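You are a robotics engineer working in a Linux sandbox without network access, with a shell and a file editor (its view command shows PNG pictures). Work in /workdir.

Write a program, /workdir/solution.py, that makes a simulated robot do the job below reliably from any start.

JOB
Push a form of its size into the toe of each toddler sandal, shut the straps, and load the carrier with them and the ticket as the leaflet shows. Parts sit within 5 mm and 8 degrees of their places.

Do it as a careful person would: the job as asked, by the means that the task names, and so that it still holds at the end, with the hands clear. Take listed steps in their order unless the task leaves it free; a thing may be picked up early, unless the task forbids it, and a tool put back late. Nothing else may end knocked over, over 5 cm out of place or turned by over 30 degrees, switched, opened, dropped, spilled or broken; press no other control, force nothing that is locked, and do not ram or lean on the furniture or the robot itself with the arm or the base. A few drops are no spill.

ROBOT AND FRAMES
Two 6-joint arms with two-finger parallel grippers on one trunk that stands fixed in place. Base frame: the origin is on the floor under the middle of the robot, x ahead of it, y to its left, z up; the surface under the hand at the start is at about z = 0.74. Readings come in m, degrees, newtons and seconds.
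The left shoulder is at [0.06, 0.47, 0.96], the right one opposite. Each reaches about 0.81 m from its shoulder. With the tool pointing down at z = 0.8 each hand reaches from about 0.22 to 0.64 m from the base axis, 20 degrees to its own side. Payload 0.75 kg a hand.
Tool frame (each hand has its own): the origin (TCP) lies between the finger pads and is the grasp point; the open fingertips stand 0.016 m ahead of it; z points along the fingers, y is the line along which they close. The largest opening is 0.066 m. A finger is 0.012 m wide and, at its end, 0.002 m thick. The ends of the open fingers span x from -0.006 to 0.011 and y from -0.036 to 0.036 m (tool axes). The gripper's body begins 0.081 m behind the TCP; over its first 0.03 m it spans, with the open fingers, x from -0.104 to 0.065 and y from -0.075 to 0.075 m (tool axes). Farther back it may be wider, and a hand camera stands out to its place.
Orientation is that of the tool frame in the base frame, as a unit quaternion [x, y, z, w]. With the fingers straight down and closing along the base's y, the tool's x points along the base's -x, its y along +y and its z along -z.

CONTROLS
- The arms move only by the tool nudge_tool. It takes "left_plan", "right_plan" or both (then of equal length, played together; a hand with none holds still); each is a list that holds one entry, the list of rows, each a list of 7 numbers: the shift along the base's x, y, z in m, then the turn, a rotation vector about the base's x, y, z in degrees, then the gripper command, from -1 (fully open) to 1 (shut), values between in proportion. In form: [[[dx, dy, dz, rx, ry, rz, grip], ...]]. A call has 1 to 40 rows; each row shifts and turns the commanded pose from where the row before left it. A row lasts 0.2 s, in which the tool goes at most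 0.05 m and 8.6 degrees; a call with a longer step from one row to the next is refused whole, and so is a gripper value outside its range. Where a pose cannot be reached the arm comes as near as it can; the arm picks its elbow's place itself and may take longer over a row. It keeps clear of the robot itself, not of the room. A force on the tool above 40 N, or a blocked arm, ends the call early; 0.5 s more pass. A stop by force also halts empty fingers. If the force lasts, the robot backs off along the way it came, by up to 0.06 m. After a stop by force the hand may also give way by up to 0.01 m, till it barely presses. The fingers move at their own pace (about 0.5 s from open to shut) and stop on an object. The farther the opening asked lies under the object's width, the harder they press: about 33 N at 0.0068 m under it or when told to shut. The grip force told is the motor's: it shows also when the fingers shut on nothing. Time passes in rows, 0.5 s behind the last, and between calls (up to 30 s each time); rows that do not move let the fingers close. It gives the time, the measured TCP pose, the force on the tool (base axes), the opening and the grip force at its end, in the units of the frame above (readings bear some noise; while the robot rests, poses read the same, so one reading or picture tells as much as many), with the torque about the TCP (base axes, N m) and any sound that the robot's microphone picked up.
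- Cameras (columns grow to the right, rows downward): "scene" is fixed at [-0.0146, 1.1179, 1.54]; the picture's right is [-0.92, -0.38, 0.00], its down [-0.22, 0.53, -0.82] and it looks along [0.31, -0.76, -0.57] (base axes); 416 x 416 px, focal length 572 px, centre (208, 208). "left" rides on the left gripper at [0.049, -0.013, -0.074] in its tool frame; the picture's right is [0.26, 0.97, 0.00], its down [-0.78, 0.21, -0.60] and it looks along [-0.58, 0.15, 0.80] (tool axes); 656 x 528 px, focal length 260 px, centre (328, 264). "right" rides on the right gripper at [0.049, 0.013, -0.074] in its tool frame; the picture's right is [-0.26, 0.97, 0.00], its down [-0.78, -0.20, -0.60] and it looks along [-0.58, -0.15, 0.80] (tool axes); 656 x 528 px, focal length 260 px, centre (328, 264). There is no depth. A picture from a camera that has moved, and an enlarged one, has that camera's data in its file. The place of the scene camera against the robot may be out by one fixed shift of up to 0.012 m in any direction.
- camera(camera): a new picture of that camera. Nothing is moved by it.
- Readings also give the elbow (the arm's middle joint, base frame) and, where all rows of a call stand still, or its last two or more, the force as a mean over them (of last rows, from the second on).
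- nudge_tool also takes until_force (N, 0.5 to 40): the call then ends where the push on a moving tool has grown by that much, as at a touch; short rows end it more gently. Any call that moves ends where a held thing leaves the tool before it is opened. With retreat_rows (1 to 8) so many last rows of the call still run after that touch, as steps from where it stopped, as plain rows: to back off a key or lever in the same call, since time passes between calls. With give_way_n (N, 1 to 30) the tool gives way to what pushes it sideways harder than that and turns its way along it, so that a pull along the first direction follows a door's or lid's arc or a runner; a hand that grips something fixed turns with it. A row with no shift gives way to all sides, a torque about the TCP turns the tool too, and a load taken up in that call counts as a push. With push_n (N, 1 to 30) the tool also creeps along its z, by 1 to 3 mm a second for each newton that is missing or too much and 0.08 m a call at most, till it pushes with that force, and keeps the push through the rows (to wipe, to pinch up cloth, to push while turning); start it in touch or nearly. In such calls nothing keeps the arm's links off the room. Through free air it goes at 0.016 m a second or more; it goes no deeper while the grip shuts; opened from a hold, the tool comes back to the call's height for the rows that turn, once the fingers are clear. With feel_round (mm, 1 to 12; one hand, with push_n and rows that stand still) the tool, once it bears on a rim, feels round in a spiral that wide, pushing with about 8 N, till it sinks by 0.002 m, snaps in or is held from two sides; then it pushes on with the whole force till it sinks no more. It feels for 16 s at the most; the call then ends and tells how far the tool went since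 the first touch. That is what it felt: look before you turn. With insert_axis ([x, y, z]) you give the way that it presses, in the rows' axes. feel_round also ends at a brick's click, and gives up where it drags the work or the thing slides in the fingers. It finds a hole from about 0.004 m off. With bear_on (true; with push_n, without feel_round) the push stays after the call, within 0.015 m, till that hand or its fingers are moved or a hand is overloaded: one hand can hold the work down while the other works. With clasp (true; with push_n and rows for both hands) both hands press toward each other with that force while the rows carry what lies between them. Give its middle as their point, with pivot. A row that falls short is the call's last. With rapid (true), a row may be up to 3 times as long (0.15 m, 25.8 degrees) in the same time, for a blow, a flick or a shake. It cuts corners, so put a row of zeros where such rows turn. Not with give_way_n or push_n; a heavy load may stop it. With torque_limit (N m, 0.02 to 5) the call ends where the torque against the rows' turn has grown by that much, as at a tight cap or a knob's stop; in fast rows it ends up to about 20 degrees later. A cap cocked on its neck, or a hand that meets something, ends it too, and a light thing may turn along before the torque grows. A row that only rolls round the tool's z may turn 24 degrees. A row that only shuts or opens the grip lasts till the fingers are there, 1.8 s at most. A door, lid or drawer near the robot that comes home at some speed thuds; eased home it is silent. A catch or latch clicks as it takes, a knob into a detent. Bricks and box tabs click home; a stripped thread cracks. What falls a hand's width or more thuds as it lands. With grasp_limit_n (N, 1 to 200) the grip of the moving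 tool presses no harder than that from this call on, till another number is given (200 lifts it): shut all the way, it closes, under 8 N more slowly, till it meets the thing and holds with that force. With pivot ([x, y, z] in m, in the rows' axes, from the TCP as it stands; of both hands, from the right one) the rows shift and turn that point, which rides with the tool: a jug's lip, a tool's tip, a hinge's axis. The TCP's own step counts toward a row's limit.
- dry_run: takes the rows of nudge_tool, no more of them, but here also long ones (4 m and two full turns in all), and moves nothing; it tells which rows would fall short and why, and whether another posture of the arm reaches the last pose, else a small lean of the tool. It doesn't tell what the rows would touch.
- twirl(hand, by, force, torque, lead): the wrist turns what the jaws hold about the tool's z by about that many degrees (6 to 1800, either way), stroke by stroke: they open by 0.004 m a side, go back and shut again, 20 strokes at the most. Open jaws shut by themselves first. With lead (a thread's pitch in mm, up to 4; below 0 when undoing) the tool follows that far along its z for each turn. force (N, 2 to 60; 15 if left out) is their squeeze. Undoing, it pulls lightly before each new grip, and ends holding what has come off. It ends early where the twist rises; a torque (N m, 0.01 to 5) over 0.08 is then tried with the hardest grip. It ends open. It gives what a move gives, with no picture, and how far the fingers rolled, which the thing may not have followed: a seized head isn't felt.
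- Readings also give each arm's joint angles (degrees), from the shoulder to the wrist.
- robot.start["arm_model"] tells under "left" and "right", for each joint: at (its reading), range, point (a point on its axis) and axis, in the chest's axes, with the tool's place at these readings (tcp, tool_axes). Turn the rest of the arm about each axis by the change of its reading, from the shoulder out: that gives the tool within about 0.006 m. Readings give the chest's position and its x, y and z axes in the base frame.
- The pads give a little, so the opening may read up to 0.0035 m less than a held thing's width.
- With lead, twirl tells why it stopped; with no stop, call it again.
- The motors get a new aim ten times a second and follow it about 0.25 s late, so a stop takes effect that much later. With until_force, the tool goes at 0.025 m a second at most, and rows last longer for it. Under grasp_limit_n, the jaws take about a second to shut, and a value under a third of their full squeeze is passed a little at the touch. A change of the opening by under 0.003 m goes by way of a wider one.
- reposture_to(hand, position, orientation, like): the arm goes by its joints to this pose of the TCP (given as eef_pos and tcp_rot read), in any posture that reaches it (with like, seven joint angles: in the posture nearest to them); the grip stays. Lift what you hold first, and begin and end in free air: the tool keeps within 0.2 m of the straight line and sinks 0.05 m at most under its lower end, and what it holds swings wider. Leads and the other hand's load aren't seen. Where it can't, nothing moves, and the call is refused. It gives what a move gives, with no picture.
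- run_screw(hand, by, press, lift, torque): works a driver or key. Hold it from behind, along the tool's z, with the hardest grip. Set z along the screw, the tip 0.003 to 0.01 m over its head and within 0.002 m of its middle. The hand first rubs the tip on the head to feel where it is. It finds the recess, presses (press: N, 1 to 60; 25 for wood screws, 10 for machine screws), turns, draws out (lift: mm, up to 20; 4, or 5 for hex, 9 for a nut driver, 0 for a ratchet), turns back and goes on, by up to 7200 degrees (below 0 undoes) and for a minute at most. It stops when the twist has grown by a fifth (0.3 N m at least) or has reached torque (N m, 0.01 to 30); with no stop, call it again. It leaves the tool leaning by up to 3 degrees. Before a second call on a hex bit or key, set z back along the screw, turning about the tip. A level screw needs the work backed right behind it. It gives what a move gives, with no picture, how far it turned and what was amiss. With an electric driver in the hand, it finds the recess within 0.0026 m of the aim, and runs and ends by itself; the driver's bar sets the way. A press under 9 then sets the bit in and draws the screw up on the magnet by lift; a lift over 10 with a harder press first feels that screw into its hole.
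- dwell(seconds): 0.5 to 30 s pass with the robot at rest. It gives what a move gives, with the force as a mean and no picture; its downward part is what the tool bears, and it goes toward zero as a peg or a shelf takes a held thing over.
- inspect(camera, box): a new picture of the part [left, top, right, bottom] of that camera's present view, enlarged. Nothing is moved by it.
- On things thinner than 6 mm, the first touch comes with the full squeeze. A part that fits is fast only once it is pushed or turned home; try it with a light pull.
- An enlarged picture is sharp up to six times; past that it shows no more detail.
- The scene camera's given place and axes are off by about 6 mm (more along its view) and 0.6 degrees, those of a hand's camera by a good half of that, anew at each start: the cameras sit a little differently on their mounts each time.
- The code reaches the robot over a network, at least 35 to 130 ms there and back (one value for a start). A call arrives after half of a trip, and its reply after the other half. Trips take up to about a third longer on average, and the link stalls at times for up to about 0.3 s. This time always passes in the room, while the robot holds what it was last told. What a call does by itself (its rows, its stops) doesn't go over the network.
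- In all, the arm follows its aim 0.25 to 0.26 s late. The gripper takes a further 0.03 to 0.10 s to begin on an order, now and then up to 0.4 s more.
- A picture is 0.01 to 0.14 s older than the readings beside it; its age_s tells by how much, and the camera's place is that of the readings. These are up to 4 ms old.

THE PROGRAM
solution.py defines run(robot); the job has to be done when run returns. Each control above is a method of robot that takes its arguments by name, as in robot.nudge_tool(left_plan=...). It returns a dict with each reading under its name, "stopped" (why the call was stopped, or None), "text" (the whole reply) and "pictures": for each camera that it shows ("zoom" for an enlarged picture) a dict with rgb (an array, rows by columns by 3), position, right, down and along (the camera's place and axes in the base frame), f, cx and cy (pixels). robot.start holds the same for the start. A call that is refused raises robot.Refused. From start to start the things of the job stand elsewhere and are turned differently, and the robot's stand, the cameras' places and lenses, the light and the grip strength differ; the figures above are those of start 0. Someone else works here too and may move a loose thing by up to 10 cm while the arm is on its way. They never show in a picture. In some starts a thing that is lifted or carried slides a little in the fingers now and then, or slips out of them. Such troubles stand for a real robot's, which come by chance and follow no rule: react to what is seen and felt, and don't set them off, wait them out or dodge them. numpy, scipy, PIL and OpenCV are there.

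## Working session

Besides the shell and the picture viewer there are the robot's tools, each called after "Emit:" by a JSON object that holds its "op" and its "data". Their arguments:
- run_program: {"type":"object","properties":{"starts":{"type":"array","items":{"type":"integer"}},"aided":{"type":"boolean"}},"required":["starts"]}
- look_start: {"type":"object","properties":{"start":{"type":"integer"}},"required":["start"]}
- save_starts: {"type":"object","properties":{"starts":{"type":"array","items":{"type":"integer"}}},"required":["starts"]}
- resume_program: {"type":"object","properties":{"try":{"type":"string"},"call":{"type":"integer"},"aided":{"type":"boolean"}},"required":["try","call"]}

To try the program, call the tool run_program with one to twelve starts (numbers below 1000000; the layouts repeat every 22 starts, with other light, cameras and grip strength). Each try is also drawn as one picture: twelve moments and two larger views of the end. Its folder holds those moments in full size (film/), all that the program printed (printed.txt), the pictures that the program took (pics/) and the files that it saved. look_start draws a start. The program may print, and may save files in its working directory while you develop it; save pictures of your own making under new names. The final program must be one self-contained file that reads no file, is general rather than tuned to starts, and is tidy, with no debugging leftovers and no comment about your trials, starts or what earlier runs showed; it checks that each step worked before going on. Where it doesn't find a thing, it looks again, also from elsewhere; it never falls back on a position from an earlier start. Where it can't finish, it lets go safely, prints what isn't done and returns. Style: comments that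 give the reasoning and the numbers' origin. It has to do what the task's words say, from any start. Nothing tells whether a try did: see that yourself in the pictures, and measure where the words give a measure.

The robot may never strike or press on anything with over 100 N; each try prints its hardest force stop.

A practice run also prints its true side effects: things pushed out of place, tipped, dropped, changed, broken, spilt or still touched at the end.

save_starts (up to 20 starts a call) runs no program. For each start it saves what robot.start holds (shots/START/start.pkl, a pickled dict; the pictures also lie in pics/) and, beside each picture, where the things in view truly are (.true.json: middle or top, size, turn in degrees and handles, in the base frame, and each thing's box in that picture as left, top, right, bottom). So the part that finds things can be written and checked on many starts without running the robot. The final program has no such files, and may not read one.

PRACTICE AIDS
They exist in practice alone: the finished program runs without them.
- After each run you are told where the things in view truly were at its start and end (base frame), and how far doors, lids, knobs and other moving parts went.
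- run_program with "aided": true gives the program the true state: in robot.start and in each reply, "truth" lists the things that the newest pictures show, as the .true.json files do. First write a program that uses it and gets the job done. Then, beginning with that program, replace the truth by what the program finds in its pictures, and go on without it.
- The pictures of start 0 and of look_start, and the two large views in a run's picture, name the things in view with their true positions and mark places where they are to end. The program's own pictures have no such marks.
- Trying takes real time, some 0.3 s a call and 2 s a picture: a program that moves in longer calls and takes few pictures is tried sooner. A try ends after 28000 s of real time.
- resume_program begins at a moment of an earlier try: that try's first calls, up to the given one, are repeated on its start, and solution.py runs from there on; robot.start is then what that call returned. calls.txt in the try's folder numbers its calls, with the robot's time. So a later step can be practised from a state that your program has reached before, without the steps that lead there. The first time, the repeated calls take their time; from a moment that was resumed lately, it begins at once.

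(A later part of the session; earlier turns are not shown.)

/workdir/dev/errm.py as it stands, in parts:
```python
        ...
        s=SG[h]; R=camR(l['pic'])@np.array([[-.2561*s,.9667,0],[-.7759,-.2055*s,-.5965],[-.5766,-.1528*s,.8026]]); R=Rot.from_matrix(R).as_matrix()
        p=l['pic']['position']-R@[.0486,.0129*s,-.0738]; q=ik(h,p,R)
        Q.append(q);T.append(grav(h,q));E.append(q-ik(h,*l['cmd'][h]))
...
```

View /workdir/tmp/m.png

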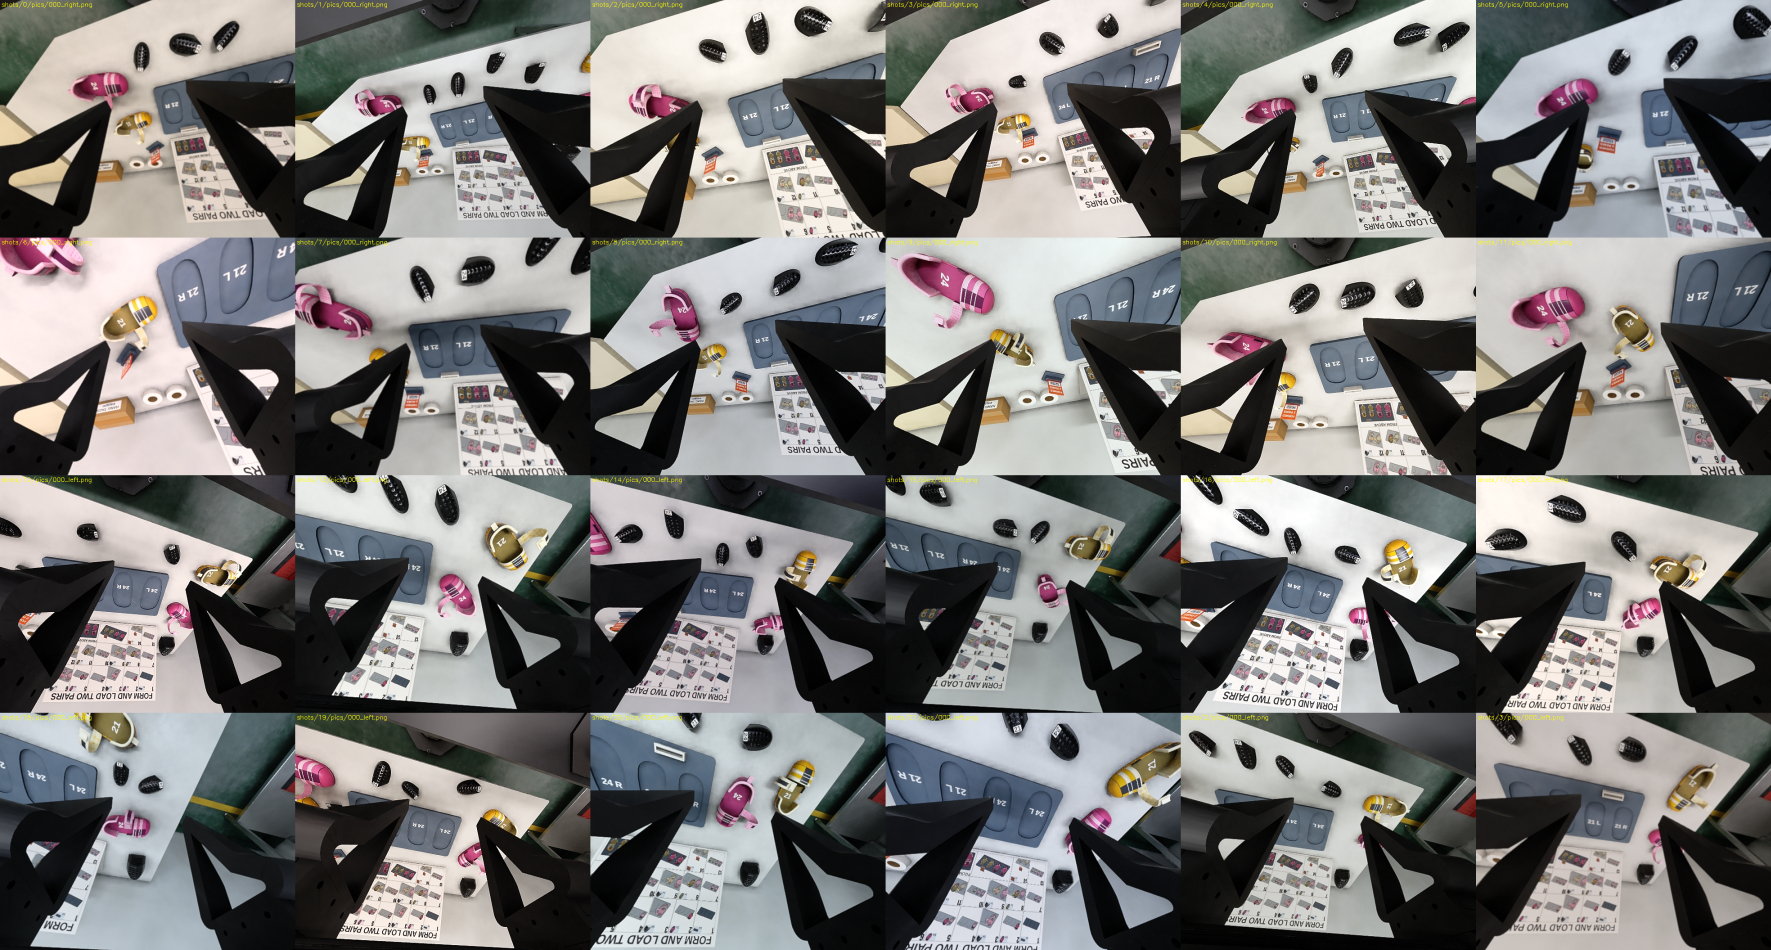

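```bash
cd /workdir; mkdir -p src; cat > src/p1_geometry.py <<'E'
import itertools

import cv2
import numpy as np
from scipy.optimize import least_squares
from scipy.spatial.transform import Rotation

DEG = np.pi / 180
MM = 0.001
TABLE = 0.74


class Failed(Exception):
    """A step did not work out; the message says which."""


# ---------------------------------------------------------------- geometry

def rot(axis, angle):
    """Rotation about the x (0), y (1) or z (2) axis."""
    c, s = np.cos(angle), np.sin(angle)
    i, j = (axis + 1) % 3, (axis + 2) % 3
    R = np.eye(3)
    R[i, i], R[i, j], R[j, i], R[j, j] = c, -s, s, c
    return R


def exp_rot(vector):
    return cv2.Rodrigues(np.asarray(vector, float))[0]


def log_rot(R):
    return Rotation.from_matrix(R).as_rotvec()


def frame(position=(0, 0, 0), R=np.eye(3)):
    T = np.eye(4)
    T[:3, :3], T[:3, 3] = R, position
    return T


def small_motion(x):
    """Pose from a shift and a rotation vector."""
    return frame(x[:3], exp_rot(x[3:6]))


def flat(x, y, yaw, z=TABLE):
    """Pose of a thing that stands level."""
    return frame((x, y, z), rot(2, yaw))


def inv(T):
    return frame(-T[:3, 3] @ T[:3, :3], T[:3, :3].T)


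def apply(T, points):
    return np.asarray(points) @ T[:3, :3].T + T[:3, 3]


def shifted(T, shift):
    """The pose moved along the base's axes."""
    return frame(shift) @ T


def raised(T, height):
    return shifted(T, (0, 0, height))


def yaw_of(T):
    return np.arctan2(T[1, 0], T[0, 0])


def wrap(angle):
    return (angle + np.pi) % (2 * np.pi) - np.pi


def gap(A, B):
    """Distance and angle between two poses."""
    cosine = (np.sum(A[:3, :3] * B[:3, :3]) - 1) / 2
    return np.linalg.norm(A[:3, 3] - B[:3, 3]), np.arccos(np.clip(cosine, -1, 1))


def between(A, B, share):
    turn = log_rot(B[:3, :3] @ A[:3, :3].T)
    return frame(A[:3, 3] + share * (B[:3, 3] - A[:3, 3]), exp_rot(share * turn) @ A[:3, :3])


def unit(v):
    return v / np.maximum(np.linalg.norm(v, axis=-1, keepdims=True), 1e-12)


def pointing(heading, lean=0.0, side=0.0):
    """Tool orientation: fingers down, closing across `heading`, which is the way the hand's camera faces.

    The fingertips are then swung by `lean` toward the heading and by `side` to the left of it.
    """
    return rot(2, heading) @ rot(0, side) @ rot(1, np.pi - lean)


def resample(points, step, closed=True):
    """Evenly spaced points along a polyline."""
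    line = np.vstack([points, points[:1]]) if closed else np.asarray(points)
    length = np.r_[0, np.cumsum(np.linalg.norm(np.diff(line, axis=0), axis=1))]
    at = np.linspace(0, length[-1], max(int(length[-1] / step), 2) + 1)
    at = at[:-1] if closed else at
    return np.stack([np.interp(at, length, column) for column in line.T], axis=1)


def at_height(points, z):
    return np.c_[points[:, :2], np.broadcast_to(z, len(points))]
E
cat > src/p2_arm.py <<'E'


# ---------------------------------------------------------------- the arms

# Link sizes, worked out from robot.start["arm_model"]; the upper arm is cranked.
UPPER_ARM, CRANK, FOREARM, HAND = 0.30585, 11.23 * DEG, 0.3, 0.1997
JOINTS = [0, 1, 3, 4, 5, 6]         # the third of the seven readings is a dummy
# Working range of the joints: some degrees inside their stops, and away from the straight
# elbow and the straight wrist, where small steps of the tool need large ones of the joints.
JOINT_LOW = np.array([-120, -60, 28, -110, 12, -168]) * DEG
JOINT_HIGH = np.array([120, 65, 165, 110, 120, 168]) * DEG
# Expected size of the errors that calibration solves for, in the order of Arm.errors:
# joint zeros, camera shift and turn on its mount, shift and tilt of the arm's foot.
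ERROR_SIZES = np.r_[np.array([1.5, 1.5, 1.5, 4, 2, 2]) * DEG, [4 * MM] * 3, [0.4 * DEG] * 3,
                    [5 * MM] * 3, [0.4 * DEG] * 2]
# The joints are soft: they sag under the arm's weight (per N m) and stick inside a band
# (at no load, and per N m). Measured by stepping each joint to and fro in free air.
SAG = np.array([0, 0.17, 0.095, 0.65, 0.35, 0]) * DEG
STICK = np.array([0.15, 0.5, 0.5, 0.13, 0.22, 0.2]) * DEG
STICK_PER_LOAD = np.array([0, 0.085, 0, 0, 0, 0]) * DEG
ROW_SHIFT, ROW_TURN = 0.049, 8.4 * DEG      # just inside what one row may do
FULL_OPENING = 0.066


class Arm:
    """One arm: calibrated kinematics, and moves that make up for sag and friction.

    Poses are true tool poses in the table's frame; joint angles are as the motors read them.
    """

    def __init__(self, robot, name):
        self.robot, self.name, self.reply = robot, name, robot.start
        self.side = 1 if name == "left" else -1
        model = robot.start["arm_model"][name]
        self.shoulder = np.add(robot.start["chest position"], model["point"][1])
        self.errors = np.zeros(len(ERROR_SIZES))
        self.joints = np.array(model["at"])[JOINTS] * DEG
        self.mount = inv(self.ideal_pose(self.joints)) @ stated_camera_pose(robot.start["pictures"][name])
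        self.wanted = self.joints.copy()
        self.command = self.ideal_pose(self.joints - SAG * self.weight_torques(self.joints))
        self.slack = np.zeros(6)            # the side of its friction band that each joint is on, -1 to 1
        self.trim = np.zeros((2, 6))        # learnt remainder of the lag, for each way of turning
        self.grip = -1.0

    # -- kinematics

    def links(self, q):
        """Elbow, wrist and the orientations of shoulder, forearm, wrist and tool."""
        s = -self.side
        turret = rot(2, s * q[0])
        elbow = self.shoulder + UPPER_ARM * turret @ rot(1, q[1] + CRANK)[:, 2]
        forearm = turret @ rot(1, q[1] + q[2]) @ rot(2, s * q[3])
        tool = forearm @ rot(1, q[4]) @ rot(2, s * q[5])
        return elbow, elbow + FOREARM * forearm[:, 2], turret, forearm, tool

    def ideal_pose(self, q):
        _, wrist, _, _, tool = self.links(q)
        return frame(wrist + HAND * tool[:, 2], tool)

    def ideal_joints(self, T):
        """Inverse of ideal_pose with the elbow up; None when out of reach."""
        s = -self.side
        x, y, z = T[:3, 3] - HAND * T[:3, 2] - self.shoulder
        cosine = (x * x + y * y + z * z - UPPER_ARM ** 2 - FOREARM ** 2) / (2 * UPPER_ARM * FOREARM)
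        if abs(cosine) > 1:
            return None
        bend, azimuth = np.arccos(cosine), np.arctan2(y, x)
        upper = np.arctan2(np.hypot(x, y), z) - np.arctan2(FOREARM * np.sin(bend), UPPER_ARM + FOREARM * cosine)
        M = (rot(2, azimuth) @ rot(1, upper + bend)).T @ T[:3, :3]
        return np.array([s * azimuth, upper - CRANK, bend + CRANK, s * np.arctan2(M[1, 2], M[0, 2]),
                         np.arccos(np.clip(M[2, 2], -1, 1)), s * np.arctan2(M[2, 1], -M[2, 0])])

    def foot(self, errors):
        tilt = exp_rot([errors[15], errors[16], 0])
        return frame(self.shoulder + errors[12:15] - tilt @ self.shoulder, tilt)

    def tool_pose(self, q, errors=None):
        errors = self.errors if errors is None else errors
        return self.foot(errors) @ self.ideal_pose(q + errors[:6])

    def camera_mount(self, errors=None):
        errors = self.errors if errors is None else errors
        return frame(self.mount[:3, 3] + errors[6:9], exp_rot(errors[9:12]) @ self.mount[:3, :3])

    def camera_pose(self, q, errors=None):
        return self.tool_pose(q, errors) @ self.camera_mount(errors)

    def solve(self, T, margin=0.0):
        """Joint readings that put the tool at T, or None if that is outside the working range."""
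        q = self.ideal_joints(inv(self.foot(self.errors)) @ T)
        if q is None:
            return None
        q -= self.errors[:6]
        return q if np.all(q > JOINT_LOW + margin) and np.all(q < JOINT_HIGH - margin) else None

    def weight_torques(self, q):
        """Gravity's torque on each joint, from rough link masses (the scale is absorbed in SAG)."""
        elbow, wrist, turret, forearm, tool = self.links(q)
        hand = (0.9, wrist + tool @ (-0.01, 0, 0.09))
        lower = (0.75, elbow + 0.6 * (wrist - elbow))
        upper = (0.8, self.shoulder + 0.7 * (elbow - self.shoulder))

        def about(axis, point, *loads):
            lever = sum(mass * (centre - point) for mass, centre in loads)
            return 9.81 * (axis[1] * lever[0] - axis[0] * lever[1])

        return np.array([0, about(turret[:, 1], self.shoulder, upper, lower, hand),
                         about(turret[:, 1], elbow, lower, hand), about(-self.side * forearm[:, 2], wrist, hand),
                         about(forearm[:, 1], wrist, hand), 0])

    # -- readings

    @property
    def pose(self):
        return self.tool_pose(self.joints)

    @property
    def goal(self):
        """Where the last move was meant to end."""
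        return self.tool_pose(self.wanted)

    @property
    def opening(self):
        return self.reply[self.name + "_opening"]

    def take_reading(self, reply):
        self.reply = reply
        coarse = np.array(reply[self.name + "_joint angles"])[JOINTS] * DEG
        # The position is told more finely than the joint angles, so the angles are worked back from it.
        q = self.ideal_joints(frame(reply[self.name + "_eef_pos"], self.ideal_pose(coarse)[:3, :3]))
        self.joints = q if q is not None and np.abs(q - coarse).max() < 1 * DEG else coarse

    # -- moves

    def send(self, commands, **options):
        """Play commanded poses, one a row, split where a row would be too long."""
        rows, last = [], self.command
        for T in commands:
            shift, turn = T[:3, 3] - last[:3, 3], log_rot(T[:3, :3] @ last[:3, :3].T)
            parts = int(max(np.linalg.norm(shift) / ROW_SHIFT, np.linalg.norm(turn) / ROW_TURN)) + 1
            rows += [[*(shift / parts).tolist(), *(turn / parts / DEG).tolist(), self.grip]] * parts
            last = T
        self.command = last
        for first in range(0, len(rows), 40):
            reply = self.robot.nudge_tool(**{self.name + "_plan": [rows[first:first + 40]]}, **options)
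            self.take_reading(reply)
            if reply["stopped"]:
                self.rebase()
                raise Failed(f"the {self.name} arm was stopped: {reply['stopped']}")

    def rebase(self):
        """After a stop the robot holds the pose that it reads."""
        self.command = self.ideal_pose(self.joints)
        self.wanted, self.slack = self.joints.copy(), np.zeros(6)

    def lead(self, q):
        """The command that brings the joints to q: ahead by the sag and by the friction band."""
        load = self.weight_torques(q)
        share = (1 + self.slack) / 2
        return self.ideal_pose(q - SAG * load + self.slack * (STICK + STICK_PER_LOAD * np.abs(load))
                               + (1 - share) * self.trim[0] + share * self.trim[1])

    def follow(self, path, free=True, **options):
        """Run through joint angles, one set a row. In free air the lag that is left over is learnt."""
        commands, last = [], self.joints
        for q in path:
            self.slack = np.clip(self.slack + (q - last) / (0.04 * DEG), -1, 1)
            commands.append(self.lead(q))
            last = q
        before, self.wanted = self.joints, last
        self.send(commands + commands[-1:], **options)
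        if free:
            miss = np.clip(self.wanted - self.joints, -0.6 * DEG, 0.6 * DEG)
            way = (self.slack > 0).astype(int)
            self.trim[way, np.arange(6)] += 0.7 * miss * (np.abs(self.slack) > 0.9)
            self.trim = np.clip(self.trim, -1.2 * DEG, 1.2 * DEG)

    def settle(self, tolerance, tries=6):
        """Close in on the goal until the tool is within the tolerance."""
        for _ in range(tries):
            distance, angle = gap(self.pose, self.goal)
            if distance < tolerance and angle < 12 * tolerance:
                break
            self.follow([self.wanted])

    def straight_path(self, poses, step):
        path, last = [], self.goal
        for T in poses:
            distance, angle = gap(last, T)
            count = int(max(distance / step, angle / min(8 * step, 7 * DEG))) + 1
            path += [self.solve(between(last, T, (k + 1) / count), -4 * DEG) for k in range(count)]
            last = T
        if any(q is None for q in path):
            raise Failed(f"the {self.name} arm cannot reach along its way")
        return path

    def move(self, *poses, step=0.02, tolerance=None, free=True):
        """Straight lines through the poses, `step` metres a row."""
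        self.follow(self.straight_path(poses, step), free)
        if tolerance:
            self.settle(tolerance)

    def joint_path(self, start, end, step=0.035):
        """Joint angles blended from start to end, easing in and out."""
        swing = np.abs(end - start)
        count = int(max(swing @ (0.6, 0.6, 0.4, 0.15, 0.2, 0) / step, np.linalg.norm(swing[2:]) / (6.5 * DEG))) + 3
        speeds = np.minimum(np.minimum(np.arange(count), np.arange(count)[::-1]) + 1, 3)
        return [start + share * (end - start) for share in np.cumsum(speeds) / speeds.sum()]

    def set_opening(self, opening, **options):
        self.grip = float(np.clip(1 - 2 * opening / FULL_OPENING, -1, 1))
        self.send([self.command] * 3, **options)
E
cat > src/p3_view.py <<'E'


# ---------------------------------------------------------------- pictures

def stated_camera_pose(picture):
    axes = np.c_[picture["right"], picture["down"], picture["along"]]
    return frame(picture["position"], Rotation.from_matrix(axes).as_matrix())


class View:
    """A hand camera's picture, balanced so that the table is (1, 1, 1), with the joint angles it was taken at."""

    def __init__(self, arm, picture):
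        self.arm, self.opening = arm, arm.opening
        self.joints = arm.ideal_joints(stated_camera_pose(picture) @ inv(arm.mount))
        self.focal, self.centre = picture["f"], np.array([picture["cx"], picture["cy"]])
        rgb = picture["rgb"].astype(np.float32)
        self.image = rgb / table_colour(rgb)
        self.size = np.array(rgb.shape[1::-1])
        self.pose = arm.camera_pose(self.joints)

    def project(self, points, pose=None):
        local = apply(inv(self.pose if pose is None else pose), points)
        return local[..., :2] / np.maximum(local[..., 2:], 0.005) * self.focal + self.centre

    def on_plane(self, pixels, z):
        """Where the rays through the pixels meet the level plane at height z."""
        rays = np.c_[(pixels - self.centre) / self.focal, np.ones(len(pixels))] @ self.pose[:3, :3].T
        return self.pose[:3, 3] + rays * (z - self.pose[2, 3]) / np.minimum(rays[:, 2:], -1e-3)


def table_colour(rgb):
    """The typical colour of the bright, nearly grey pixels."""
    pixels = rgb[::4, ::4].reshape(-1, 3)
    level = pixels.mean(axis=1)
    greyish = np.ptp(pixels, axis=1) < 0.22 * level
    if greyish.sum() < 50:
        return np.float32([190, 190, 190])
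    return np.median(pixels[greyish & (level >= 0.75 * np.percentile(level[greyish], 97))], axis=0)


def sample(image, pixels):
    """Bilinear values at a two-dimensional array of pixel positions; NaN outside the picture."""
    at = pixels.astype(np.float32) - 0.5
    return cv2.remap(image, at[..., 0], at[..., 1], cv2.INTER_LINEAR,
                     borderMode=cv2.BORDER_CONSTANT, borderValue=(np.nan,) * 4)


def blueness(image):
    return (image[..., 2] - image[..., 0]) / (image.mean(axis=-1) + 0.1)


def find_edges(view, pixels, normals, reach, inside, outside, contrast):
    """Along each normal, the strongest rise of `contrast` with `inside` colour before and `outside` colour after it.

    Returns the offsets in pixels and which of them were found.
    """
    steps = np.arange(-reach - 3, reach + 3.1, 0.5)
    colours = sample(view.image, pixels[:, None] + steps[:, None] * normals[:, None])
    level = contrast(colours)
    rise = level[:, 8:-4] - level[:, 4:-8]
    score = np.nan_to_num(rise * (inside(colours[:, :-12]) & outside(colours[:, 12:])))
    best = np.clip(score.argmax(axis=1), 1, score.shape[1] - 2)
    before, peak, after = (rise[np.arange(len(best)), best + k] for k in (-1, 0, 1))
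    offsets = steps[6:-6][best] + 0.25 * np.clip((before - after) / np.minimum(before - 2 * peak + after, -1e-6), -2, 2)
    found = (score.max(axis=1) > 0.07) & (peak >= before) & (peak >= after) & np.isfinite(offsets)
    return offsets, found


# ---------------------------------------------------------------- the carrier

# The carrier's frame: origin on the table under its middle, x toward the toes, y toward pocket 24 L.
PLATE_HALF, PLATE_CORNER, PLATE_TOP = np.array([0.108, 0.21]), 0.012, 0.010


def plate_outline():
    quarter = np.linspace(0, np.pi / 2, 8)
    arcs = [(PLATE_HALF - PLATE_CORNER) * sign + PLATE_CORNER * np.c_[np.cos(quarter + k * np.pi / 2),
                                                                      np.sin(quarter + k * np.pi / 2)]
            for k, sign in enumerate([(1, 1), (-1, 1), (-1, -1), (1, -1)])]
    points = resample(np.vstack(arcs), 0.005)
    along = unit(np.roll(points, -1, axis=0) - np.roll(points, 1, axis=0))
    return at_height(points, 0), at_height(along, 0), at_height(along[:, ::-1] * (1, -1), 0)


def is_plate(colours):
    return (blueness(colours) > 0.14) & (colours[..., 1] > colours[..., 0])


def is_table(colours):
    level = colours.mean(axis=-1)
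    return (level > 0.55) & (np.ptp(colours, axis=-1) < 0.16 * level)


def brightness(colours):
    return colours.mean(axis=-1)


def rough_carrier_pose(view):
    """The carrier from the largest blue patch; None unless all of it is in the picture."""
    smooth = cv2.GaussianBlur(view.image, (0, 0), 1.2)
    blue = (is_plate(smooth) & (brightness(smooth) > 0.22)).astype(np.uint8)
    outlines, _ = cv2.findContours(cv2.morphologyEx(blue, cv2.MORPH_OPEN, np.ones((5, 5), np.uint8)),
                                   cv2.RETR_EXTERNAL, cv2.CHAIN_APPROX_NONE)
    if not outlines:
        return None
    outline = view.on_plane(max(outlines, key=cv2.contourArea)[:, 0] + 0.5, TABLE + PLATE_TOP)
    (x, y), sides, angle = cv2.minAreaRect(outline[:, :2].astype(np.float32))
    # Before calibration the camera's tilt can stretch the plate by about a fifth.
    if np.abs(np.sort(sides) / (2 * PLATE_HALF) - 1).max() > 0.25:
        return None
    return flat(x, y, (angle + (90 if sides[0] > sides[1] else 0)) * DEG)


def fit_plate(view, carrier, reaches):
    """The camera's pose in the carrier's frame, from the plate's outline.

    Returns that pose and a matrix that turns an error of it into standard deviations,
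    or None if too little of the outline fits.
    """
    base, along, outward = plate_outline()
    guess = inv(carrier) @ view.pose
    x = np.zeros(6)
    for reach in reaches:
        camera = guess @ small_motion(x)
        # Where the plate's side faces the camera, the silhouette is its lower edge.
        hidden = np.sum((camera[:3, 3] - base) * outward, axis=1) < 0
        points = at_height(base, PLATE_TOP * hidden)
        pixels = view.project(points, camera)
        normals = unit(view.project(points + MM * along, camera) - pixels)[:, ::-1] * (1, -1)
        normals *= np.sign(np.sum(normals * (view.project(points + MM * outward, camera) - pixels), axis=1))[:, None]
        offsets, found = find_edges(view, pixels, normals, reach, is_plate, is_table, brightness)
        if found.sum() < 40:
            return None
        points, normals, edges = points[found], normals[found], (pixels + offsets[:, None] * normals)[found]

        def misfit(x):
            off = np.sum((view.project(points, guess @ small_motion(x)) - edges) * normals, axis=1)
            return np.r_[off, x * reach / 6 / np.repeat([0.03, 0.1], 3)]

        fit = least_squares(misfit, x, loss="cauchy", f_scale=reach / 6, x_scale=0.01)
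        x = fit.x
    good = np.abs(fit.fun[:-6]) < 0.7
    if good.sum() < 40 or good.mean() < 0.7:
        return None
    # Neighbouring edge points err alike, so each counts as 0.5 px; the arm model itself is good to 0.2 mm and 0.06 degrees.
    spread = 0.5 ** 2 * np.linalg.inv(fit.jac.T @ fit.jac) + np.diag(np.repeat([0.2 * MM, 0.06 * DEG], 3) ** 2)
    return guess @ small_motion(x), np.linalg.inv(np.linalg.cholesky(spread))


def adjust(arms, sightings, carriers):
    """Solve for both arms' errors and the carrier's places so that all sightings of it agree.

    A sighting is (arm, joint angles, index into carriers, camera pose in the carrier's frame, weight).
    Updates arms and carriers in place and returns each sighting's misfit in standard deviations.
    """
    count = len(ERROR_SIZES)

    def unpack(x):
        errors = {arm: x[k * count:(k + 1) * count] * ERROR_SIZES for k, arm in enumerate(arms)}
        return errors, [flat(*place) for place in x[len(arms) * count:].reshape(-1, 3) * 0.01]

    def misfits(x):
        errors, places = unpack(x)
        rows = []
        for arm, joints, index, seen, weight in sightings:
            off = inv(places[index] @ seen) @ arm.camera_pose(joints, errors[arm])
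            rows.append(weight @ np.r_[off[:3, 3], cv2.Rodrigues(off[:3, :3])[0][:, 0]])
        return np.array(rows)

    start = np.r_[np.concatenate([arm.errors / ERROR_SIZES for arm in arms]),
                  np.ravel([(T[0, 3], T[1, 3], yaw_of(T)) for T in carriers]) / 0.01]
    x = least_squares(lambda x: np.r_[misfits(x).ravel(), x[:len(arms) * count]], start, method="lm").x
    errors, carriers[:] = unpack(x)
    for arm in arms:
        arm.errors = errors[arm]
    return np.linalg.norm(misfits(x), axis=1) / np.sqrt(6)
E
cat > dev/devlib.py <<'E'


import pickle
np.set_printoptions(precision=4,suppress=True,linewidth=160)
LOG=[]
def shot(arm,tag='',box=None):
    r=arm.robot.camera(camera=arm.name) if box is None else arm.robot.inspect(camera=arm.name,box=[int(v) for v in box])
    pic=r['pictures'][arm.name if box is None else 'zoom']
    v=View(arm,pic); LOG.append(dict(tag=tag,arm=arm.name,pic=pic,joints=v.joints,opening=arm.opening,pose=v.pose,errors=arm.errors.copy(),mount=arm.mount,truth=r.get('truth'))); v.truth=r.get('truth')
    return v
def save(**kw): pickle.dump(dict(log=LOG,**kw),open('log.pkl','wb'))
def show(arm,tag=''):
    P,G=arm.pose,arm.goal
    print(tag,arm.name[0],'t%.0f'%arm.reply['time'],P[:3,3].round(4),'err',((P[:3,3]-G[:3,3])*1e3).round(1),(log_rot(P[:3,:3]@G[:3,:3].T)/DEG).round(1),'F',arm.reply[arm.name+'_force'],'op',arm.opening,arm.reply[arm.name+'_gripper_force'],[l for l in arm.reply['text'].split('\n') if 'sound' in l or 'heard' in l])
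def swing(arm,T,tol=None):
    q=arm.solve(T)
    if q is None: raise Failed('no ik')
    arm.follow(arm.joint_path(arm.wanted,q))
    if tol: arm.settle(tol)
def aim(arm,target,dist,R,pix=(0,-0.4)):
    M=arm.camera_mount(); ray=R@M[:3,:3]@unit(np.array([*pix,1.]))
    return frame(np.asarray(target)-dist*ray-R@M[:3,3],R)
def park(arm): swing(arm,frame((.27,.47*arm.side,1.0),pointing(0)))
def calib(robot,verbose=True):
    arms=[Arm(robot,'left'),Arm(robot,'right')]
    park(arms[1]); sight=[]; car=[]
    for arm in arms:
        s=arm.side
        swing(arm,frame((.42,.08*s,1.08),pointing(0,-10*DEG)))
        v=shot(arm,'cal'); C=rough_carrier_pose(v)
        if car and abs(wrap(yaw_of(C)-yaw_of(car[0])))>np.pi/2: C=C@flat(0,0,np.pi,0)
        if not car:
            if abs(wrap(yaw_of(C)))>np.pi/2: C=C@flat(0,0,np.pi,0)
            car.append(C)
        f=fit_plate(v,C,(25,12,6,3,2)); sight.append((arm,v.joints,0,*f)); adjust(arms,sight,car)
        for hd,lean,side,dist in [(0,10,-20,.3),(-90,10,10,.3),(170,-30,0,.3),(90,-10,-25,.3),(-30,-15,0,.28)]:
            best=None
            for dh,dl,ds,dy in itertools.product((0,-20,20,-40,40),(0,10,-10,20,-20),(0,10,-10,20,-20),(0,.05,.1)):
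                T=aim(arm,car[0][:3,3]+[0,dy*s,0],dist,pointing((hd+dh)*s*DEG,(lean+dl)*DEG,(side+ds)*s*DEG))
                if arm.solve(T,5*DEG) is not None and T[2,3]>.9 and T[0,3]<.62:
                    c=abs(dh)/2+abs(dl)+abs(ds)+dy*100
                    if best is None or c<best[0]: best=(c,T)
            if best is None: print('no view'); continue
            swing(arm,best[1]); v=shot(arm,'cal'); f=fit_plate(v,car[0],(30,15,8,4,2))
            if f is None: print('no fit'); continue
            pre=gap(car[0]@f[0],v.pose)
            sight.append((arm,v.joints,0,*f)); m=adjust(arms,sight,car)
            if verbose: print(arm.name,(v.joints/DEG).round(0),'pre',round(pre[0]*1e3,1),round(pre[1]/DEG,2),m.round(1))
        print((arm.errors/np.r_[[DEG]*6,[MM]*3,[DEG]*3,[MM]*3,[DEG]*2]).round(2))
        park(arm)
    print('carrier',car[0][:3,3],yaw_of(car[0])/DEG)
    return arms,sight,car
E
cat > dev/e3.py <<'E'
def run(robot):
    arms,sight,car=calib(robot)
    L,R=arms; rng=np.random.default_rng(0)
    for arm in arms:
        swing(arm,frame((.4,.2*arm.side,.92),pointing(0)))
        for i in range(8):
            T=frame((rng.uniform(.35,.55),arm.side*rng.uniform(.05,.4),.9),pointing(rng.uniform(-60,60)*DEG,rng.uniform(0,30)*DEG))
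            if arm.solve(T) is None or arm.solve(raised(T,.05)) is None: continue
            swing(arm,raised(T,.05)); show(arm,'swing')
            arm.move(T); show(arm,' down')
            for k in range(4): arm.follow([arm.wanted]); show(arm,'  it')
        park(arm)
    save()
E
cat > mk.sh <<'E'
#!/bin/bash
cd /workdir; cat src/p*.py dev/devlib.py dev/$1.py > solution.py; cat src/p*.py dev/devlib.py > dev/lib.py; python3 -m py_compile solution.py
E
chmod +x mk.sh; ./mk.sh e3
```

```text
(no output)
```

Emit:
{"op": "run_program", "data": {"starts": [8]}}

```text
start 8: the program crashed; ended at 8 s after 1 calls; force stops 0; side effects: none; picture: runs/008_start8/film.png
truly, at the start (base frame, m): sandal carrier middle [0.529, 0.026, 0.754], turned -88.0 degrees; pink left toddler sandal middle [0.36, -0.358, 0.77], turned -102.0 degrees; large toe form middle [0.312, 0.182, 0.757], turned -159.0 degrees; pink right toddler sandal middle [0.604, 0.385, 0.77], turned 19.0 degrees; large toe form middle [0.344, -0.052, 0.757], turned 15.0 degrees; yellow left toddler sandal middle [0.529, -0.352, 0.767], turned 17.0 degrees; small toe form middle [0.311, 0.048, 0.756], turned 176.0 degrees; yellow right toddler sandal middle [0.408, 0.395, 0.767], turned -174.0 degrees; small toe form middle [0.359, -0.205, 0.756], turned 21.0 degrees; lot ticket middle [0.689, -0.251, 0.785], turned -125.0 degrees; pink left toddler sandal strap middle [0.362, -0.424, 0.797], turned to 95.1 degrees (shut 0.0, open 125.0); yellow left toddler sandal strap middle [0.58, -0.322, 0.791], turned to 95.0 degrees (shut 0.0, open 125.0); yellow right toddler sandal strap middle [0.465, 0.387, 0.79], turned to 95.1 degrees (shut 0.0, open 125.0)
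truly, at the end (base frame, m): sandal carrier middle [0.529, 0.026, 0.754], turned -88.0 degrees; pink left toddler sandal middle [0.36, -0.358, 0.77], turned -102.0 degrees; large toe form middle [0.312, 0.182, 0.757], turned -159.0 degrees; pink right toddler sandal middle [0.604, 0.385, 0.77], turned 19.0 degrees; large toe form middle [0.344, -0.052, 0.757], turned 15.0 degrees; yellow left toddler sandal middle [0.529, -0.352, 0.767], turned 17.0 degrees; small toe form middle [0.311, 0.048, 0.756], turned 176.0 degrees; yellow right toddler sandal middle [0.408, 0.395, 0.767], turned -174.0 degrees; small toe form middle [0.359, -0.205, 0.756], turned 21.0 degrees; lot ticket middle [0.689, -0.251, 0.785], turned -125.0 degrees; pink left toddler sandal strap middle [0.362, -0.424, 0.797], turned to 95.1 degrees (shut 0.0, open 125.0); yellow left toddler sandal strap middle [0.58, -0.322, 0.791], turned to 95.0 degrees (shut 0.0, open 125.0); yellow right toddler sandal strap middle [0.465, 0.387, 0.79], turned to 95.1 degrees (shut 0.0, open 125.0)
truly, parts that move: pink left toddler sandal strap turns from 0 (shut) to 125 (open) degrees: 95.1 at the start, 95.1 to 95.1 on the way, 95.1 at the end; yellow left toddler sandal strap turns from 0 (shut) to 125 (open) degrees: 95 at the start, 95 to 95 on the way, 95 at the end; yellow right toddler sandal strap turns from 0 (shut) to 125 (open) degrees: 95.1 at the start, 95.1 to 95.1 on the way, 95.1 at the end
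Traceback (most recent call last):
  File "solution.py", line 553, in run
    arms,sight,car=calib(robot)
                   ~~~~~^^^^^^^
  File "solution.py", line 528, in calib
    swing(arm,frame((.42,.08*s,1.08),pointing(0,-10*DEG)))
    ~~~~~^^^^^^^^^^^^^^^^^^^^^^^^^^^^^^^^^^^^^^^^^^^^^^^^^
  File "solution.py", line 516, in swing
    if q is None: raise Failed('no ik')
                  ^^^^^^^^^^^^^^^^^^^^^
<run_path>.Failed: no ik
```

```bash
cd /workdir; sed -i 's/swing(arm,frame((.42,.08\*s,1.08),pointing(0,-10\*DEG)))/swing(arm,frame((.38,.12*s,1.06),pointing(0,-8*DEG)))/' dev/devlib.py; ./mk.sh e3; python3 - <<'E'
import sys; sys.path.insert(0,'dev')
from lib import *
class R: start=pickle.load(open('shots/8/start.pkl','rb'))
a=Arm(R,'left')
for p,l in [((.38,.12,1.06),-8),((.4,.12,1.06),-10),((.4,.15,1.1),-10),((.42,.15,1.08),0)]:
    print(p,l,a.ideal_joints(frame(p,pointing(0,l*DEG)))/DEG)
E
```

```text
(0.38, 0.12, 1.06) -8 [ 45.1894  29.892   47.1333   5.9775 108.537   46.8158]
(0.4, 0.12, 1.06) -10 [ 43.0578  36.7516  35.4021   7.5164 114.9978  45.8118]
(0.4, 0.15, 1.1) -10 [ 40.5084  34.6202  31.0428   7.622  121.7447  44.1032]
(0.42, 0.15, 1.08) 0 [ 41.6424  27.9837  46.0088  -0.     106.0076  41.6424]
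```

Emit:
{"op": "run_program", "data": {"starts": [8]}}

```text
start 8: the program ran to its end; ended at 286 s after 121 calls; force stops 0; side effects: none; picture: runs/009_start8/film.png
truly, at the start (base frame, m): sandal carrier middle [0.529, 0.026, 0.754], turned -88.0 degrees; pink left toddler sandal middle [0.36, -0.358, 0.77], turned -102.0 degrees; large toe form middle [0.312, 0.182, 0.757], turned -159.0 degrees; pink right toddler sandal middle [0.604, 0.385, 0.77], turned 19.0 degrees; large toe form middle [0.344, -0.052, 0.757], turned 15.0 degrees; yellow left toddler sandal middle [0.529, -0.352, 0.767], turned 17.0 degrees; small toe form middle [0.311, 0.048, 0.756], turned 176.0 degrees; yellow right toddler sandal middle [0.408, 0.395, 0.767], turned -174.0 degrees; small toe form middle [0.359, -0.205, 0.756], turned 21.0 degrees; lot ticket middle [0.689, -0.251, 0.785], turned -125.0 degrees; pink left toddler sandal strap middle [0.362, -0.424, 0.797], turned to 95.1 degrees (shut 0.0, open 125.0); yellow left toddler sandal strap middle [0.58, -0.322, 0.791], turned to 95.0 degrees (shut 0.0, open 125.0); yellow right toddler sandal strap middle [0.465, 0.387, 0.79], turned to 95.1 degrees (shut 0.0, open 125.0)
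truly, at the end (base frame, m): sandal carrier middle [0.529, 0.026, 0.754], turned -88.0 degrees; pink left toddler sandal middle [0.36, -0.358, 0.77], turned -102.0 degrees; pink right toddler sandal middle [0.604, 0.385, 0.77], turned 19.0 degrees; large toe form middle [0.344, -0.052, 0.757], turned 15.0 degrees; yellow left toddler sandal middle [0.529, -0.352, 0.767], turned 17.0 degrees; yellow right toddler sandal middle [0.408, 0.395, 0.767], turned -174.0 degrees; small toe form middle [0.359, -0.205, 0.756], turned 21.0 degrees; lot ticket middle [0.689, -0.251, 0.785], turned -125.0 degrees; pink left toddler sandal strap middle [0.362, -0.424, 0.797], turned to 95.1 degrees (shut 0.0, open 125.0); yellow right toddler sandal strap middle [0.465, 0.387, 0.79], turned to 95.1 degrees (shut 0.0, open 125.0); pink right toddler sandal strap middle [0.539, 0.378, 0.796], turned to 95.1 degrees (shut 0.0, open 125.0); yellow left toddler sandal strap middle [0.58, -0.322, 0.791], turned to 95.0 degrees (shut 0.0, open 125.0)
truly, parts that move: pink left toddler sandal strap turns from 0 (shut) to 125 (open) degrees: 95.1 at the start, 95.1 to 95.1 on the way, 95.1 at the end; yellow left toddler sandal strap turns from 0 (shut) to 125 (open) degrees: 95 at the start, 95 to 95 on the way, 95 at the end; yellow right toddler sandal strap turns from 0 (shut) to 125 (open) degrees: 95.1 at the start, 95.1 to 95.1 on the way, 95.1 at the end; pink right toddler sandal strap turns from 0 (shut) to 125 (open) degrees: 95.1 at the start, 95.1 to 95.1 on the way, 95.1 at the end
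   0.3 -0.1] F [1.4, -0.1, 5.3] op 0.066 0.1 []
  it r t241 [ 0.4283 -0.362   0.8984] err [ 0.  -0.4 -1.6] [-0.2  0.  -0.1] F [11.0, 5.0, -2.0] op 0.066 0.0 []
  it r t242 [ 0.4301 -0.3609  0.9015] err [1.8 0.7 1.5] [ 0.2 -0.3 -0.1] F [0.6, 0.3, -8.2] op 0.066 0.0 []
  it r t243 [ 0.4267 -0.3619  0.8991] err [-1.6 -0.3 -0.9] [ 0.   0.3 -0. ] F [10.7, 2.9, -1.7] op 0.066 0.2 []
  it r t244 [ 0.4288 -0.3614  0.9005] err [0.5 0.2 0.5] [ 0.1 -0.   0. ] F [-5.9, -2.3, -0.5] op 0.066 0.1 []
swing r t248 [ 0.3662 -0.3405  0.9499] err [-0.6  0.9 -0.1] [ 0.1 -0.3 -0.1] F [9.2, 4.1, -2.9] op 0.066 0.2 []
 down r t249 [ 0.3684 -0.3406  0.9016] err [1.6 0.8 1.6] [ 0.3 -0.6  0.1] F [0.0, -0.5, 5.9] op 0.066 0.2 []
  it r t250 [ 0.3671 -0.3415  0.9005] err [ 0.3 -0.1  0.5] [ 0.2 -0.2  0.1] F [1.1, -0.4, 3.1] op 0.066 0.1 []
  it r t251 [ 0.3659 -0.3417  0.8993] err [-0.9 -0.3 -0.7] [-0.   0.2  0.2] F [-6.8, -2.8, 0.3] op 0.066 0.1 []
  it r t252 [ 0.366  -0.3419  0.8996] err [-0.8 -0.4 -0.4] [-0.   0.3 -0.2] F [-9.2, -3.4, -2.0] op 0.066 0.1 []
  it r t253 [ 0.3666 -0.3413  0.9001] err [-0.2  0.1  0.1] [-0.  -0.   0.1] F [-0.7, -0.1, -2.4] op 0.066 0.1 []
swing r t257 [ 0.4402 -0.3305  0.9502] err [ 0.1 -1.8  0.2] [-0.3  0.2 -0.4] F [-11.1, -3.8, -2.2] op 0.066 0.0 []
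 down r t258 [ 0.4405 -0.3275  0.9015] err [0.4 1.2 1.5] [-0.2  0.2 -0. ] F [1.8, 1.0, 5.4] op 0.066 0.1 []
  it r t260 [ 0.4394 -0.3289  0.9003] err [-0.7 -0.2  0.3] [ 0.1  0.1 -0. ] F [13.0, 4.8, -1.5] op 0.066 0.0 []
  it r t260 [ 0.441  -0.3284  0.9006] err [0.9 0.3 0.6] [ 0.2 -0.3  0. ] F [-10.5, -3.5, -1.2] op 0.066 0.0 []
  it r t262 [ 0.4397 -0.3289  0.9001] err [-0.4 -0.2  0.1] [-0.1  0.2  0. ] F [-10.5, -3.3, -0.3] op 0.066 0.1 []
  it r t263 [ 0.4404 -0.3288  0.9003] err [ 0.3 -0.1  0.3] [-0.1  0.   0.1] F [9.2, 2.4, 0.2] op 0.066 0.0 []
swing r t269 [ 0.4316 -0.1198  0.9489] err [ 0.7 -0.4 -1.1] [-0.1  0.5 -0.1] F [-11.3, -13.8, -3.3] op 0.066 0.0 []
 down r t270 [ 0.431  -0.119   0.9021] err [0.1 0.4 2.1] [ 0.2  0.1 -0.2] F [0.8, 1.5, 4.5] op 0.066 0.1 []
  it r t271 [ 0.431  -0.1196  0.8989] err [ 0.  -0.2 -1.1] [-0.3 -0.3  0.2] F [-4.1, -3.9, 1.9] op 0.066 0.2 []
  it r t272 [ 0.4308 -0.1201  0.8994] err [-0.1 -0.6 -0.6] [-0.4 -0.   0.2] F [0.7, 0.0, -1.4] op 0.066 0.1 []
  it r t273 [ 0.4307 -0.1199  0.8993] err [-0.2 -0.5 -0.7] [ 0.1  0.1 -0.2] F [4.5, 5.8, -5.3] op 0.066 0.0 []
  it r t274 [ 0.4316 -0.1197  0.8999] err [ 0.7 -0.2 -0.1] [ 0.2 -0.1 -0.2] F [9.9, 10.5, -1.0] op 0.066 0.1 []
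```

```bash
cd /workdir; grep -v '^  it\|^swing\|^ down' runs/009_start8/printed.txt; grep '^swing\|^ down' runs/009_start8/printed.txt | cut -c1-90 | head -18
```

```text
left [37. 28. 75. 16. 56. 34.] pre 3.1 0.58 [0.3 0.1]
left [ 40.  35.  60.   6.  69. -51.] pre 5.4 0.08 [0.3 0.2 0.1]
left [  53.   29.   77.  -19.   53. -125.] pre 1.5 0.09 [0.4 0.2 0.4 0.2]
left [ 50.  29.  73. -10.  53. 146.] pre 1.1 0.1 [0.4 0.3 0.3 0.4 0.5]
left [40. 49. 37.  4. 89. 11.] pre 0.5 0.1 [0.5 0.3 0.4 0.4 0.5 0.5]
[ 0.01  0.29  0.03 -4.82  0.2  -0.66  4.54  1.02 -1.24 -0.01 -0.07  0.01 -0.    0.   -1.59  0.29 -0.18]
right [43. 35. 63. 12. 62. 43.] pre 2.9 0.28 [0.5 0.3 0.4 0.4 0.5 0.5 0.1 0.1]
right [ 44.  46.  40.   4.  80. -46.] pre 4.2 0.35 [0.5 0.3 0.4 0.4 0.5 0.5 0.2 0.1 0.2]
right [  56.   40.   55.  -20.   64. -127.] pre 1.4 0.21 [0.5 0.3 0.4 0.4 0.5 0.5 0.3 0.2 0.4 0.5]
right [ 55.  40.  55. -12.  63. 148.] pre 1.0 0.09 [0.5 0.3 0.4 0.4 0.5 0.5 0.4 0.3 0.5 0.3 0.4]
right [40. 44. 44.  3. 86. 11.] pre 0.3 0.09 [0.5 0.3 0.4 0.4 0.5 0.5 0.5 0.3 0.5 0.4 0.4 0.3]
[ 1.25  0.1   0.74 -3.98 -0.54  0.75 -3.12  0.96  2.09 -0.21 -0.01  0.01  0.2   2.69 -0.58 -0.16 -0.27]
carrier [0.5277 0.0255 0.74  ] 1.4540502711958332
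swing l t122 [0.4784 0.1454 0.9511] err [1.  1.  1.1] [-0.  -0.1  0.7] F [-18.5, 12.7, -5.
 down l t124 [0.4789 0.1425 0.9037] err [ 1.5 -1.9  3.7] [-0.3 -0.5 -0.6] F [4.1, -2.1, 5.
swing l t134 [0.5102 0.3709 0.9473] err [-2.5  1.4 -2.7] [0.2 0.7 0.1] F [14.3, -4.3, 0.7]
 down l t135 [0.5118 0.3691 0.9008] err [-0.8 -0.3  0.8] [0.  0.2 0.3] F [3.7, -0.1, 5.0] 
swing l t143 [0.4583 0.3765 0.9502] err [-0.4 -0.8  0.2] [-0.3  0.   0.5] F [-1.9, 0.2, -8
 down l t144 [0.4588 0.3772 0.8999] err [ 0.1 -0.1 -0.1] [-0.1 -0.1 -0.5] F [3.5, 0.6, 5.2
swing l t152 [0.5244 0.2417 0.9486] err [ 1.8  2.2 -1.4] [ 0.4 -0.1  0.1] F [-15.2, 7.4, -
 down l t153 [0.5246 0.2393 0.9018] err [ 2.  -0.3  1.8] [-0.2 -0.3  0.1] F [2.3, -0.6, 4.
swing l t162 [0.3573 0.093  0.9501] err [ 1.7 -0.5  0.1] [-0.2  0.5 -0.3] F [0.3, 1.9, -6.
 down l t163 [0.3558 0.0936 0.899 ] err [ 0.1  0.1 -1. ] [ 0.1  0.3 -0.2] F [2.5, -3.2, 5.
swing l t171 [0.4754 0.185  0.9521] err [2.3 0.7 2.1] [-0.3 -0.1  0.5] F [-15.3, 13.8, -3.
 down l t173 [0.4721 0.1848 0.9043] err [-1.   0.5  4.3] [-0.2 -0.2 -0.1] F [3.4, -2.5, 4.
swing l t182 [0.4861 0.2775 0.9486] err [-1.  -0.2 -1.4] [ 0.2 -0.2 -0.4] F [12.2, -6.6, -
 down l t183 [0.4883 0.2774 0.9013] err [ 1.2 -0.2  1.3] [ 0.  -0.3  0.2] F [3.6, -1.4, 5.
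swing r t207 [ 0.3788 -0.3054  0.95  ] err [ 1.8 -2.8 -0. ] [-0.6 -0.1 -0.3] F [11.1, 5.3,
 down r t209 [ 0.3761 -0.3012  0.9005] err [-0.9  1.3  0.5] [ 0.  -0.1 -0.1] F [1.6, 0.3, 
swing r t216 [ 0.4476 -0.362   0.9505] err [ 0.4 -0.7  0.5] [-0.1 -0.3  0.1] F [-10.7, -1.
 down r t218 [ 0.4478 -0.3611  0.8985] err [ 0.7  0.2 -1.5] [ 0.2 -0.2 -0.1] F [1.5, 0.4, 
```

```bash
cd /workdir; cat >> dev/devlib.py <<'E'
def zoomshot(arm,target,radius,tag=''):
    cam=arm.camera_pose(arm.joints); X=apply(inv(cam),np.asarray(target)); c=X[:2]/X[2]*260+[328,264]
    h=max(radius/X[2]*260*1.15,44); w=h*656/528
    w=min(w,328);h=min(h,264); c=np.clip(c,[w,h],[656-w,528-h])
    return shot(arm,tag,[c[0]-w,c[1]-h,c[0]+w,c[1]+h])
def orbit(arm,target,az,el,dist,zmin=.865):
    d=np.array([np.cos(el)*np.cos(az),np.cos(el)*np.sin(az),np.sin(el)]); cam=np.asarray(target)+dist*d; M=arm.camera_mount(); best=None
    for hd,lean,side in itertools.product(range(-180,180,15),range(-40,61,10),range(-40,41,10)):
        R=pointing(hd*DEG,lean*DEG,side*DEG); X=(R@M[:3,:3]).T@-d
        if X[2]<.5: continue
        u,v=X[:2]/X[2]
        if not(abs(u)<.5 and -.62<v<-.5): continue
        T=frame(cam-R@M[:3,3],R)
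        if T[2,3]<zmin or T[0,3]>.68: continue
        if apply(T,np.array(list(itertools.product((-.104,.065),(-.075,.075),(-.081,-.15)))))[:,2].min()<zmin-.02: continue
        q=arm.solve(T,3*DEG)
        if q is None: continue
        c=abs(lean)+abs(side)+abs(u)*40+np.abs(q-arm.wanted).sum()/DEG*.05
        if best is None or c<best[0]: best=(c,T)
    return None if best is None else best[1]
def hop(arm,T,z=.93):
    G=arm.goal
    if G[2,3]<z:
        U=raised(G,z-G[2,3])
        if arm.solve(U) is not None: arm.move(U,step=.03)
    U=raised(T,max(z-T[2,3],0))
    if arm.solve(U) is None: U=T
    swing(arm,U)
    if U is not T: arm.move(T,step=.03)
def true_things(robot):
    return robot.start['truth']
E
cat > dev/e4.py <<'E'
def run(robot):
    arms,sight,car=calib(robot,False)
    L,R=arms
    def tour(arm,tag,c,rad,views):
        for az,el,dist in views:
            T=orbit(arm,c,az*DEG,el*DEG,dist)
            if T is None: print('skip',tag,az,el); continue
            hop(arm,T); zoomshot(arm,c,rad,f'{tag} {az} {el}')
    ring=lambda a0,el,d,n=8:[(a0+k*360/n,el,d) for k in range(n)]
    tour(R,'pinkL',(.36,-.358,.775),.1,[(-12,89,.3)]+ring(-12,55,.26)+ring(-12,25,.32))
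    tour(R,'small',(.359,-.205,.756),.04,[(111,89,.22)]+ring(111,55,.24,4)+ring(111,27,.3))
    tour(R,'ticket',(.689,-.251,.78),.055,[(145,25,.3),(180,50,.25),(235,30,.3),(90,40,.28),(145,75,.25),(270,40,.28),(300,55,.25),(20,65,.25)])
    H=apply(car[0],np.array([.09,-.112,.02]))
    tour(R,'holder',H,.045,[(180,30,.3),(180,80,.2),(270,35,.3),(230,55,.22)])
    tour(R,'pocket',apply(car[0],np.array([0,-.155,.005])),.1,[(180,80,.25),(270,35,.3)])
    park(R)
    tour(L,'yellowR',(.408,.395,.772),.09,[(-84,89,.3)]+ring(-84,55,.26,4)+ring(-84,25,.32,4))
    tour(L,'large',(.312,.182,.757),.045,[(-69,89,.22)]+ring(-69,55,.24,4)+ring(-69,27,.3))
    # the right gripper seen by the left hand
    for tag,hd,op in (('g_front',90,.066),('g_side',0,.066),('g_front0',90,0),('g_back',-90,.066)):
        swing(R,frame((.36,-.06,.86),pointing(hd*DEG))); R.set_opening(op)
        hop(L,frame((.36,.2,.95),pointing(-90*DEG,30*DEG)),.95)
        zoomshot(L,(.36,-.06,.93),.11,tag); LOG[-1]['other']=R.pose; LOG[-1]['other_op']=R.opening
        zoomshot(L,(.36,-.06,.88),.05,tag); LOG[-1]['other']=R.pose; LOG[-1]['other_op']=R.opening
        hop(L,frame((.36,.3,.98),pointing(-90*DEG,30*DEG)),.95)
    save(car=car)
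E
./mk.sh e4
```

```text
(no output)
```

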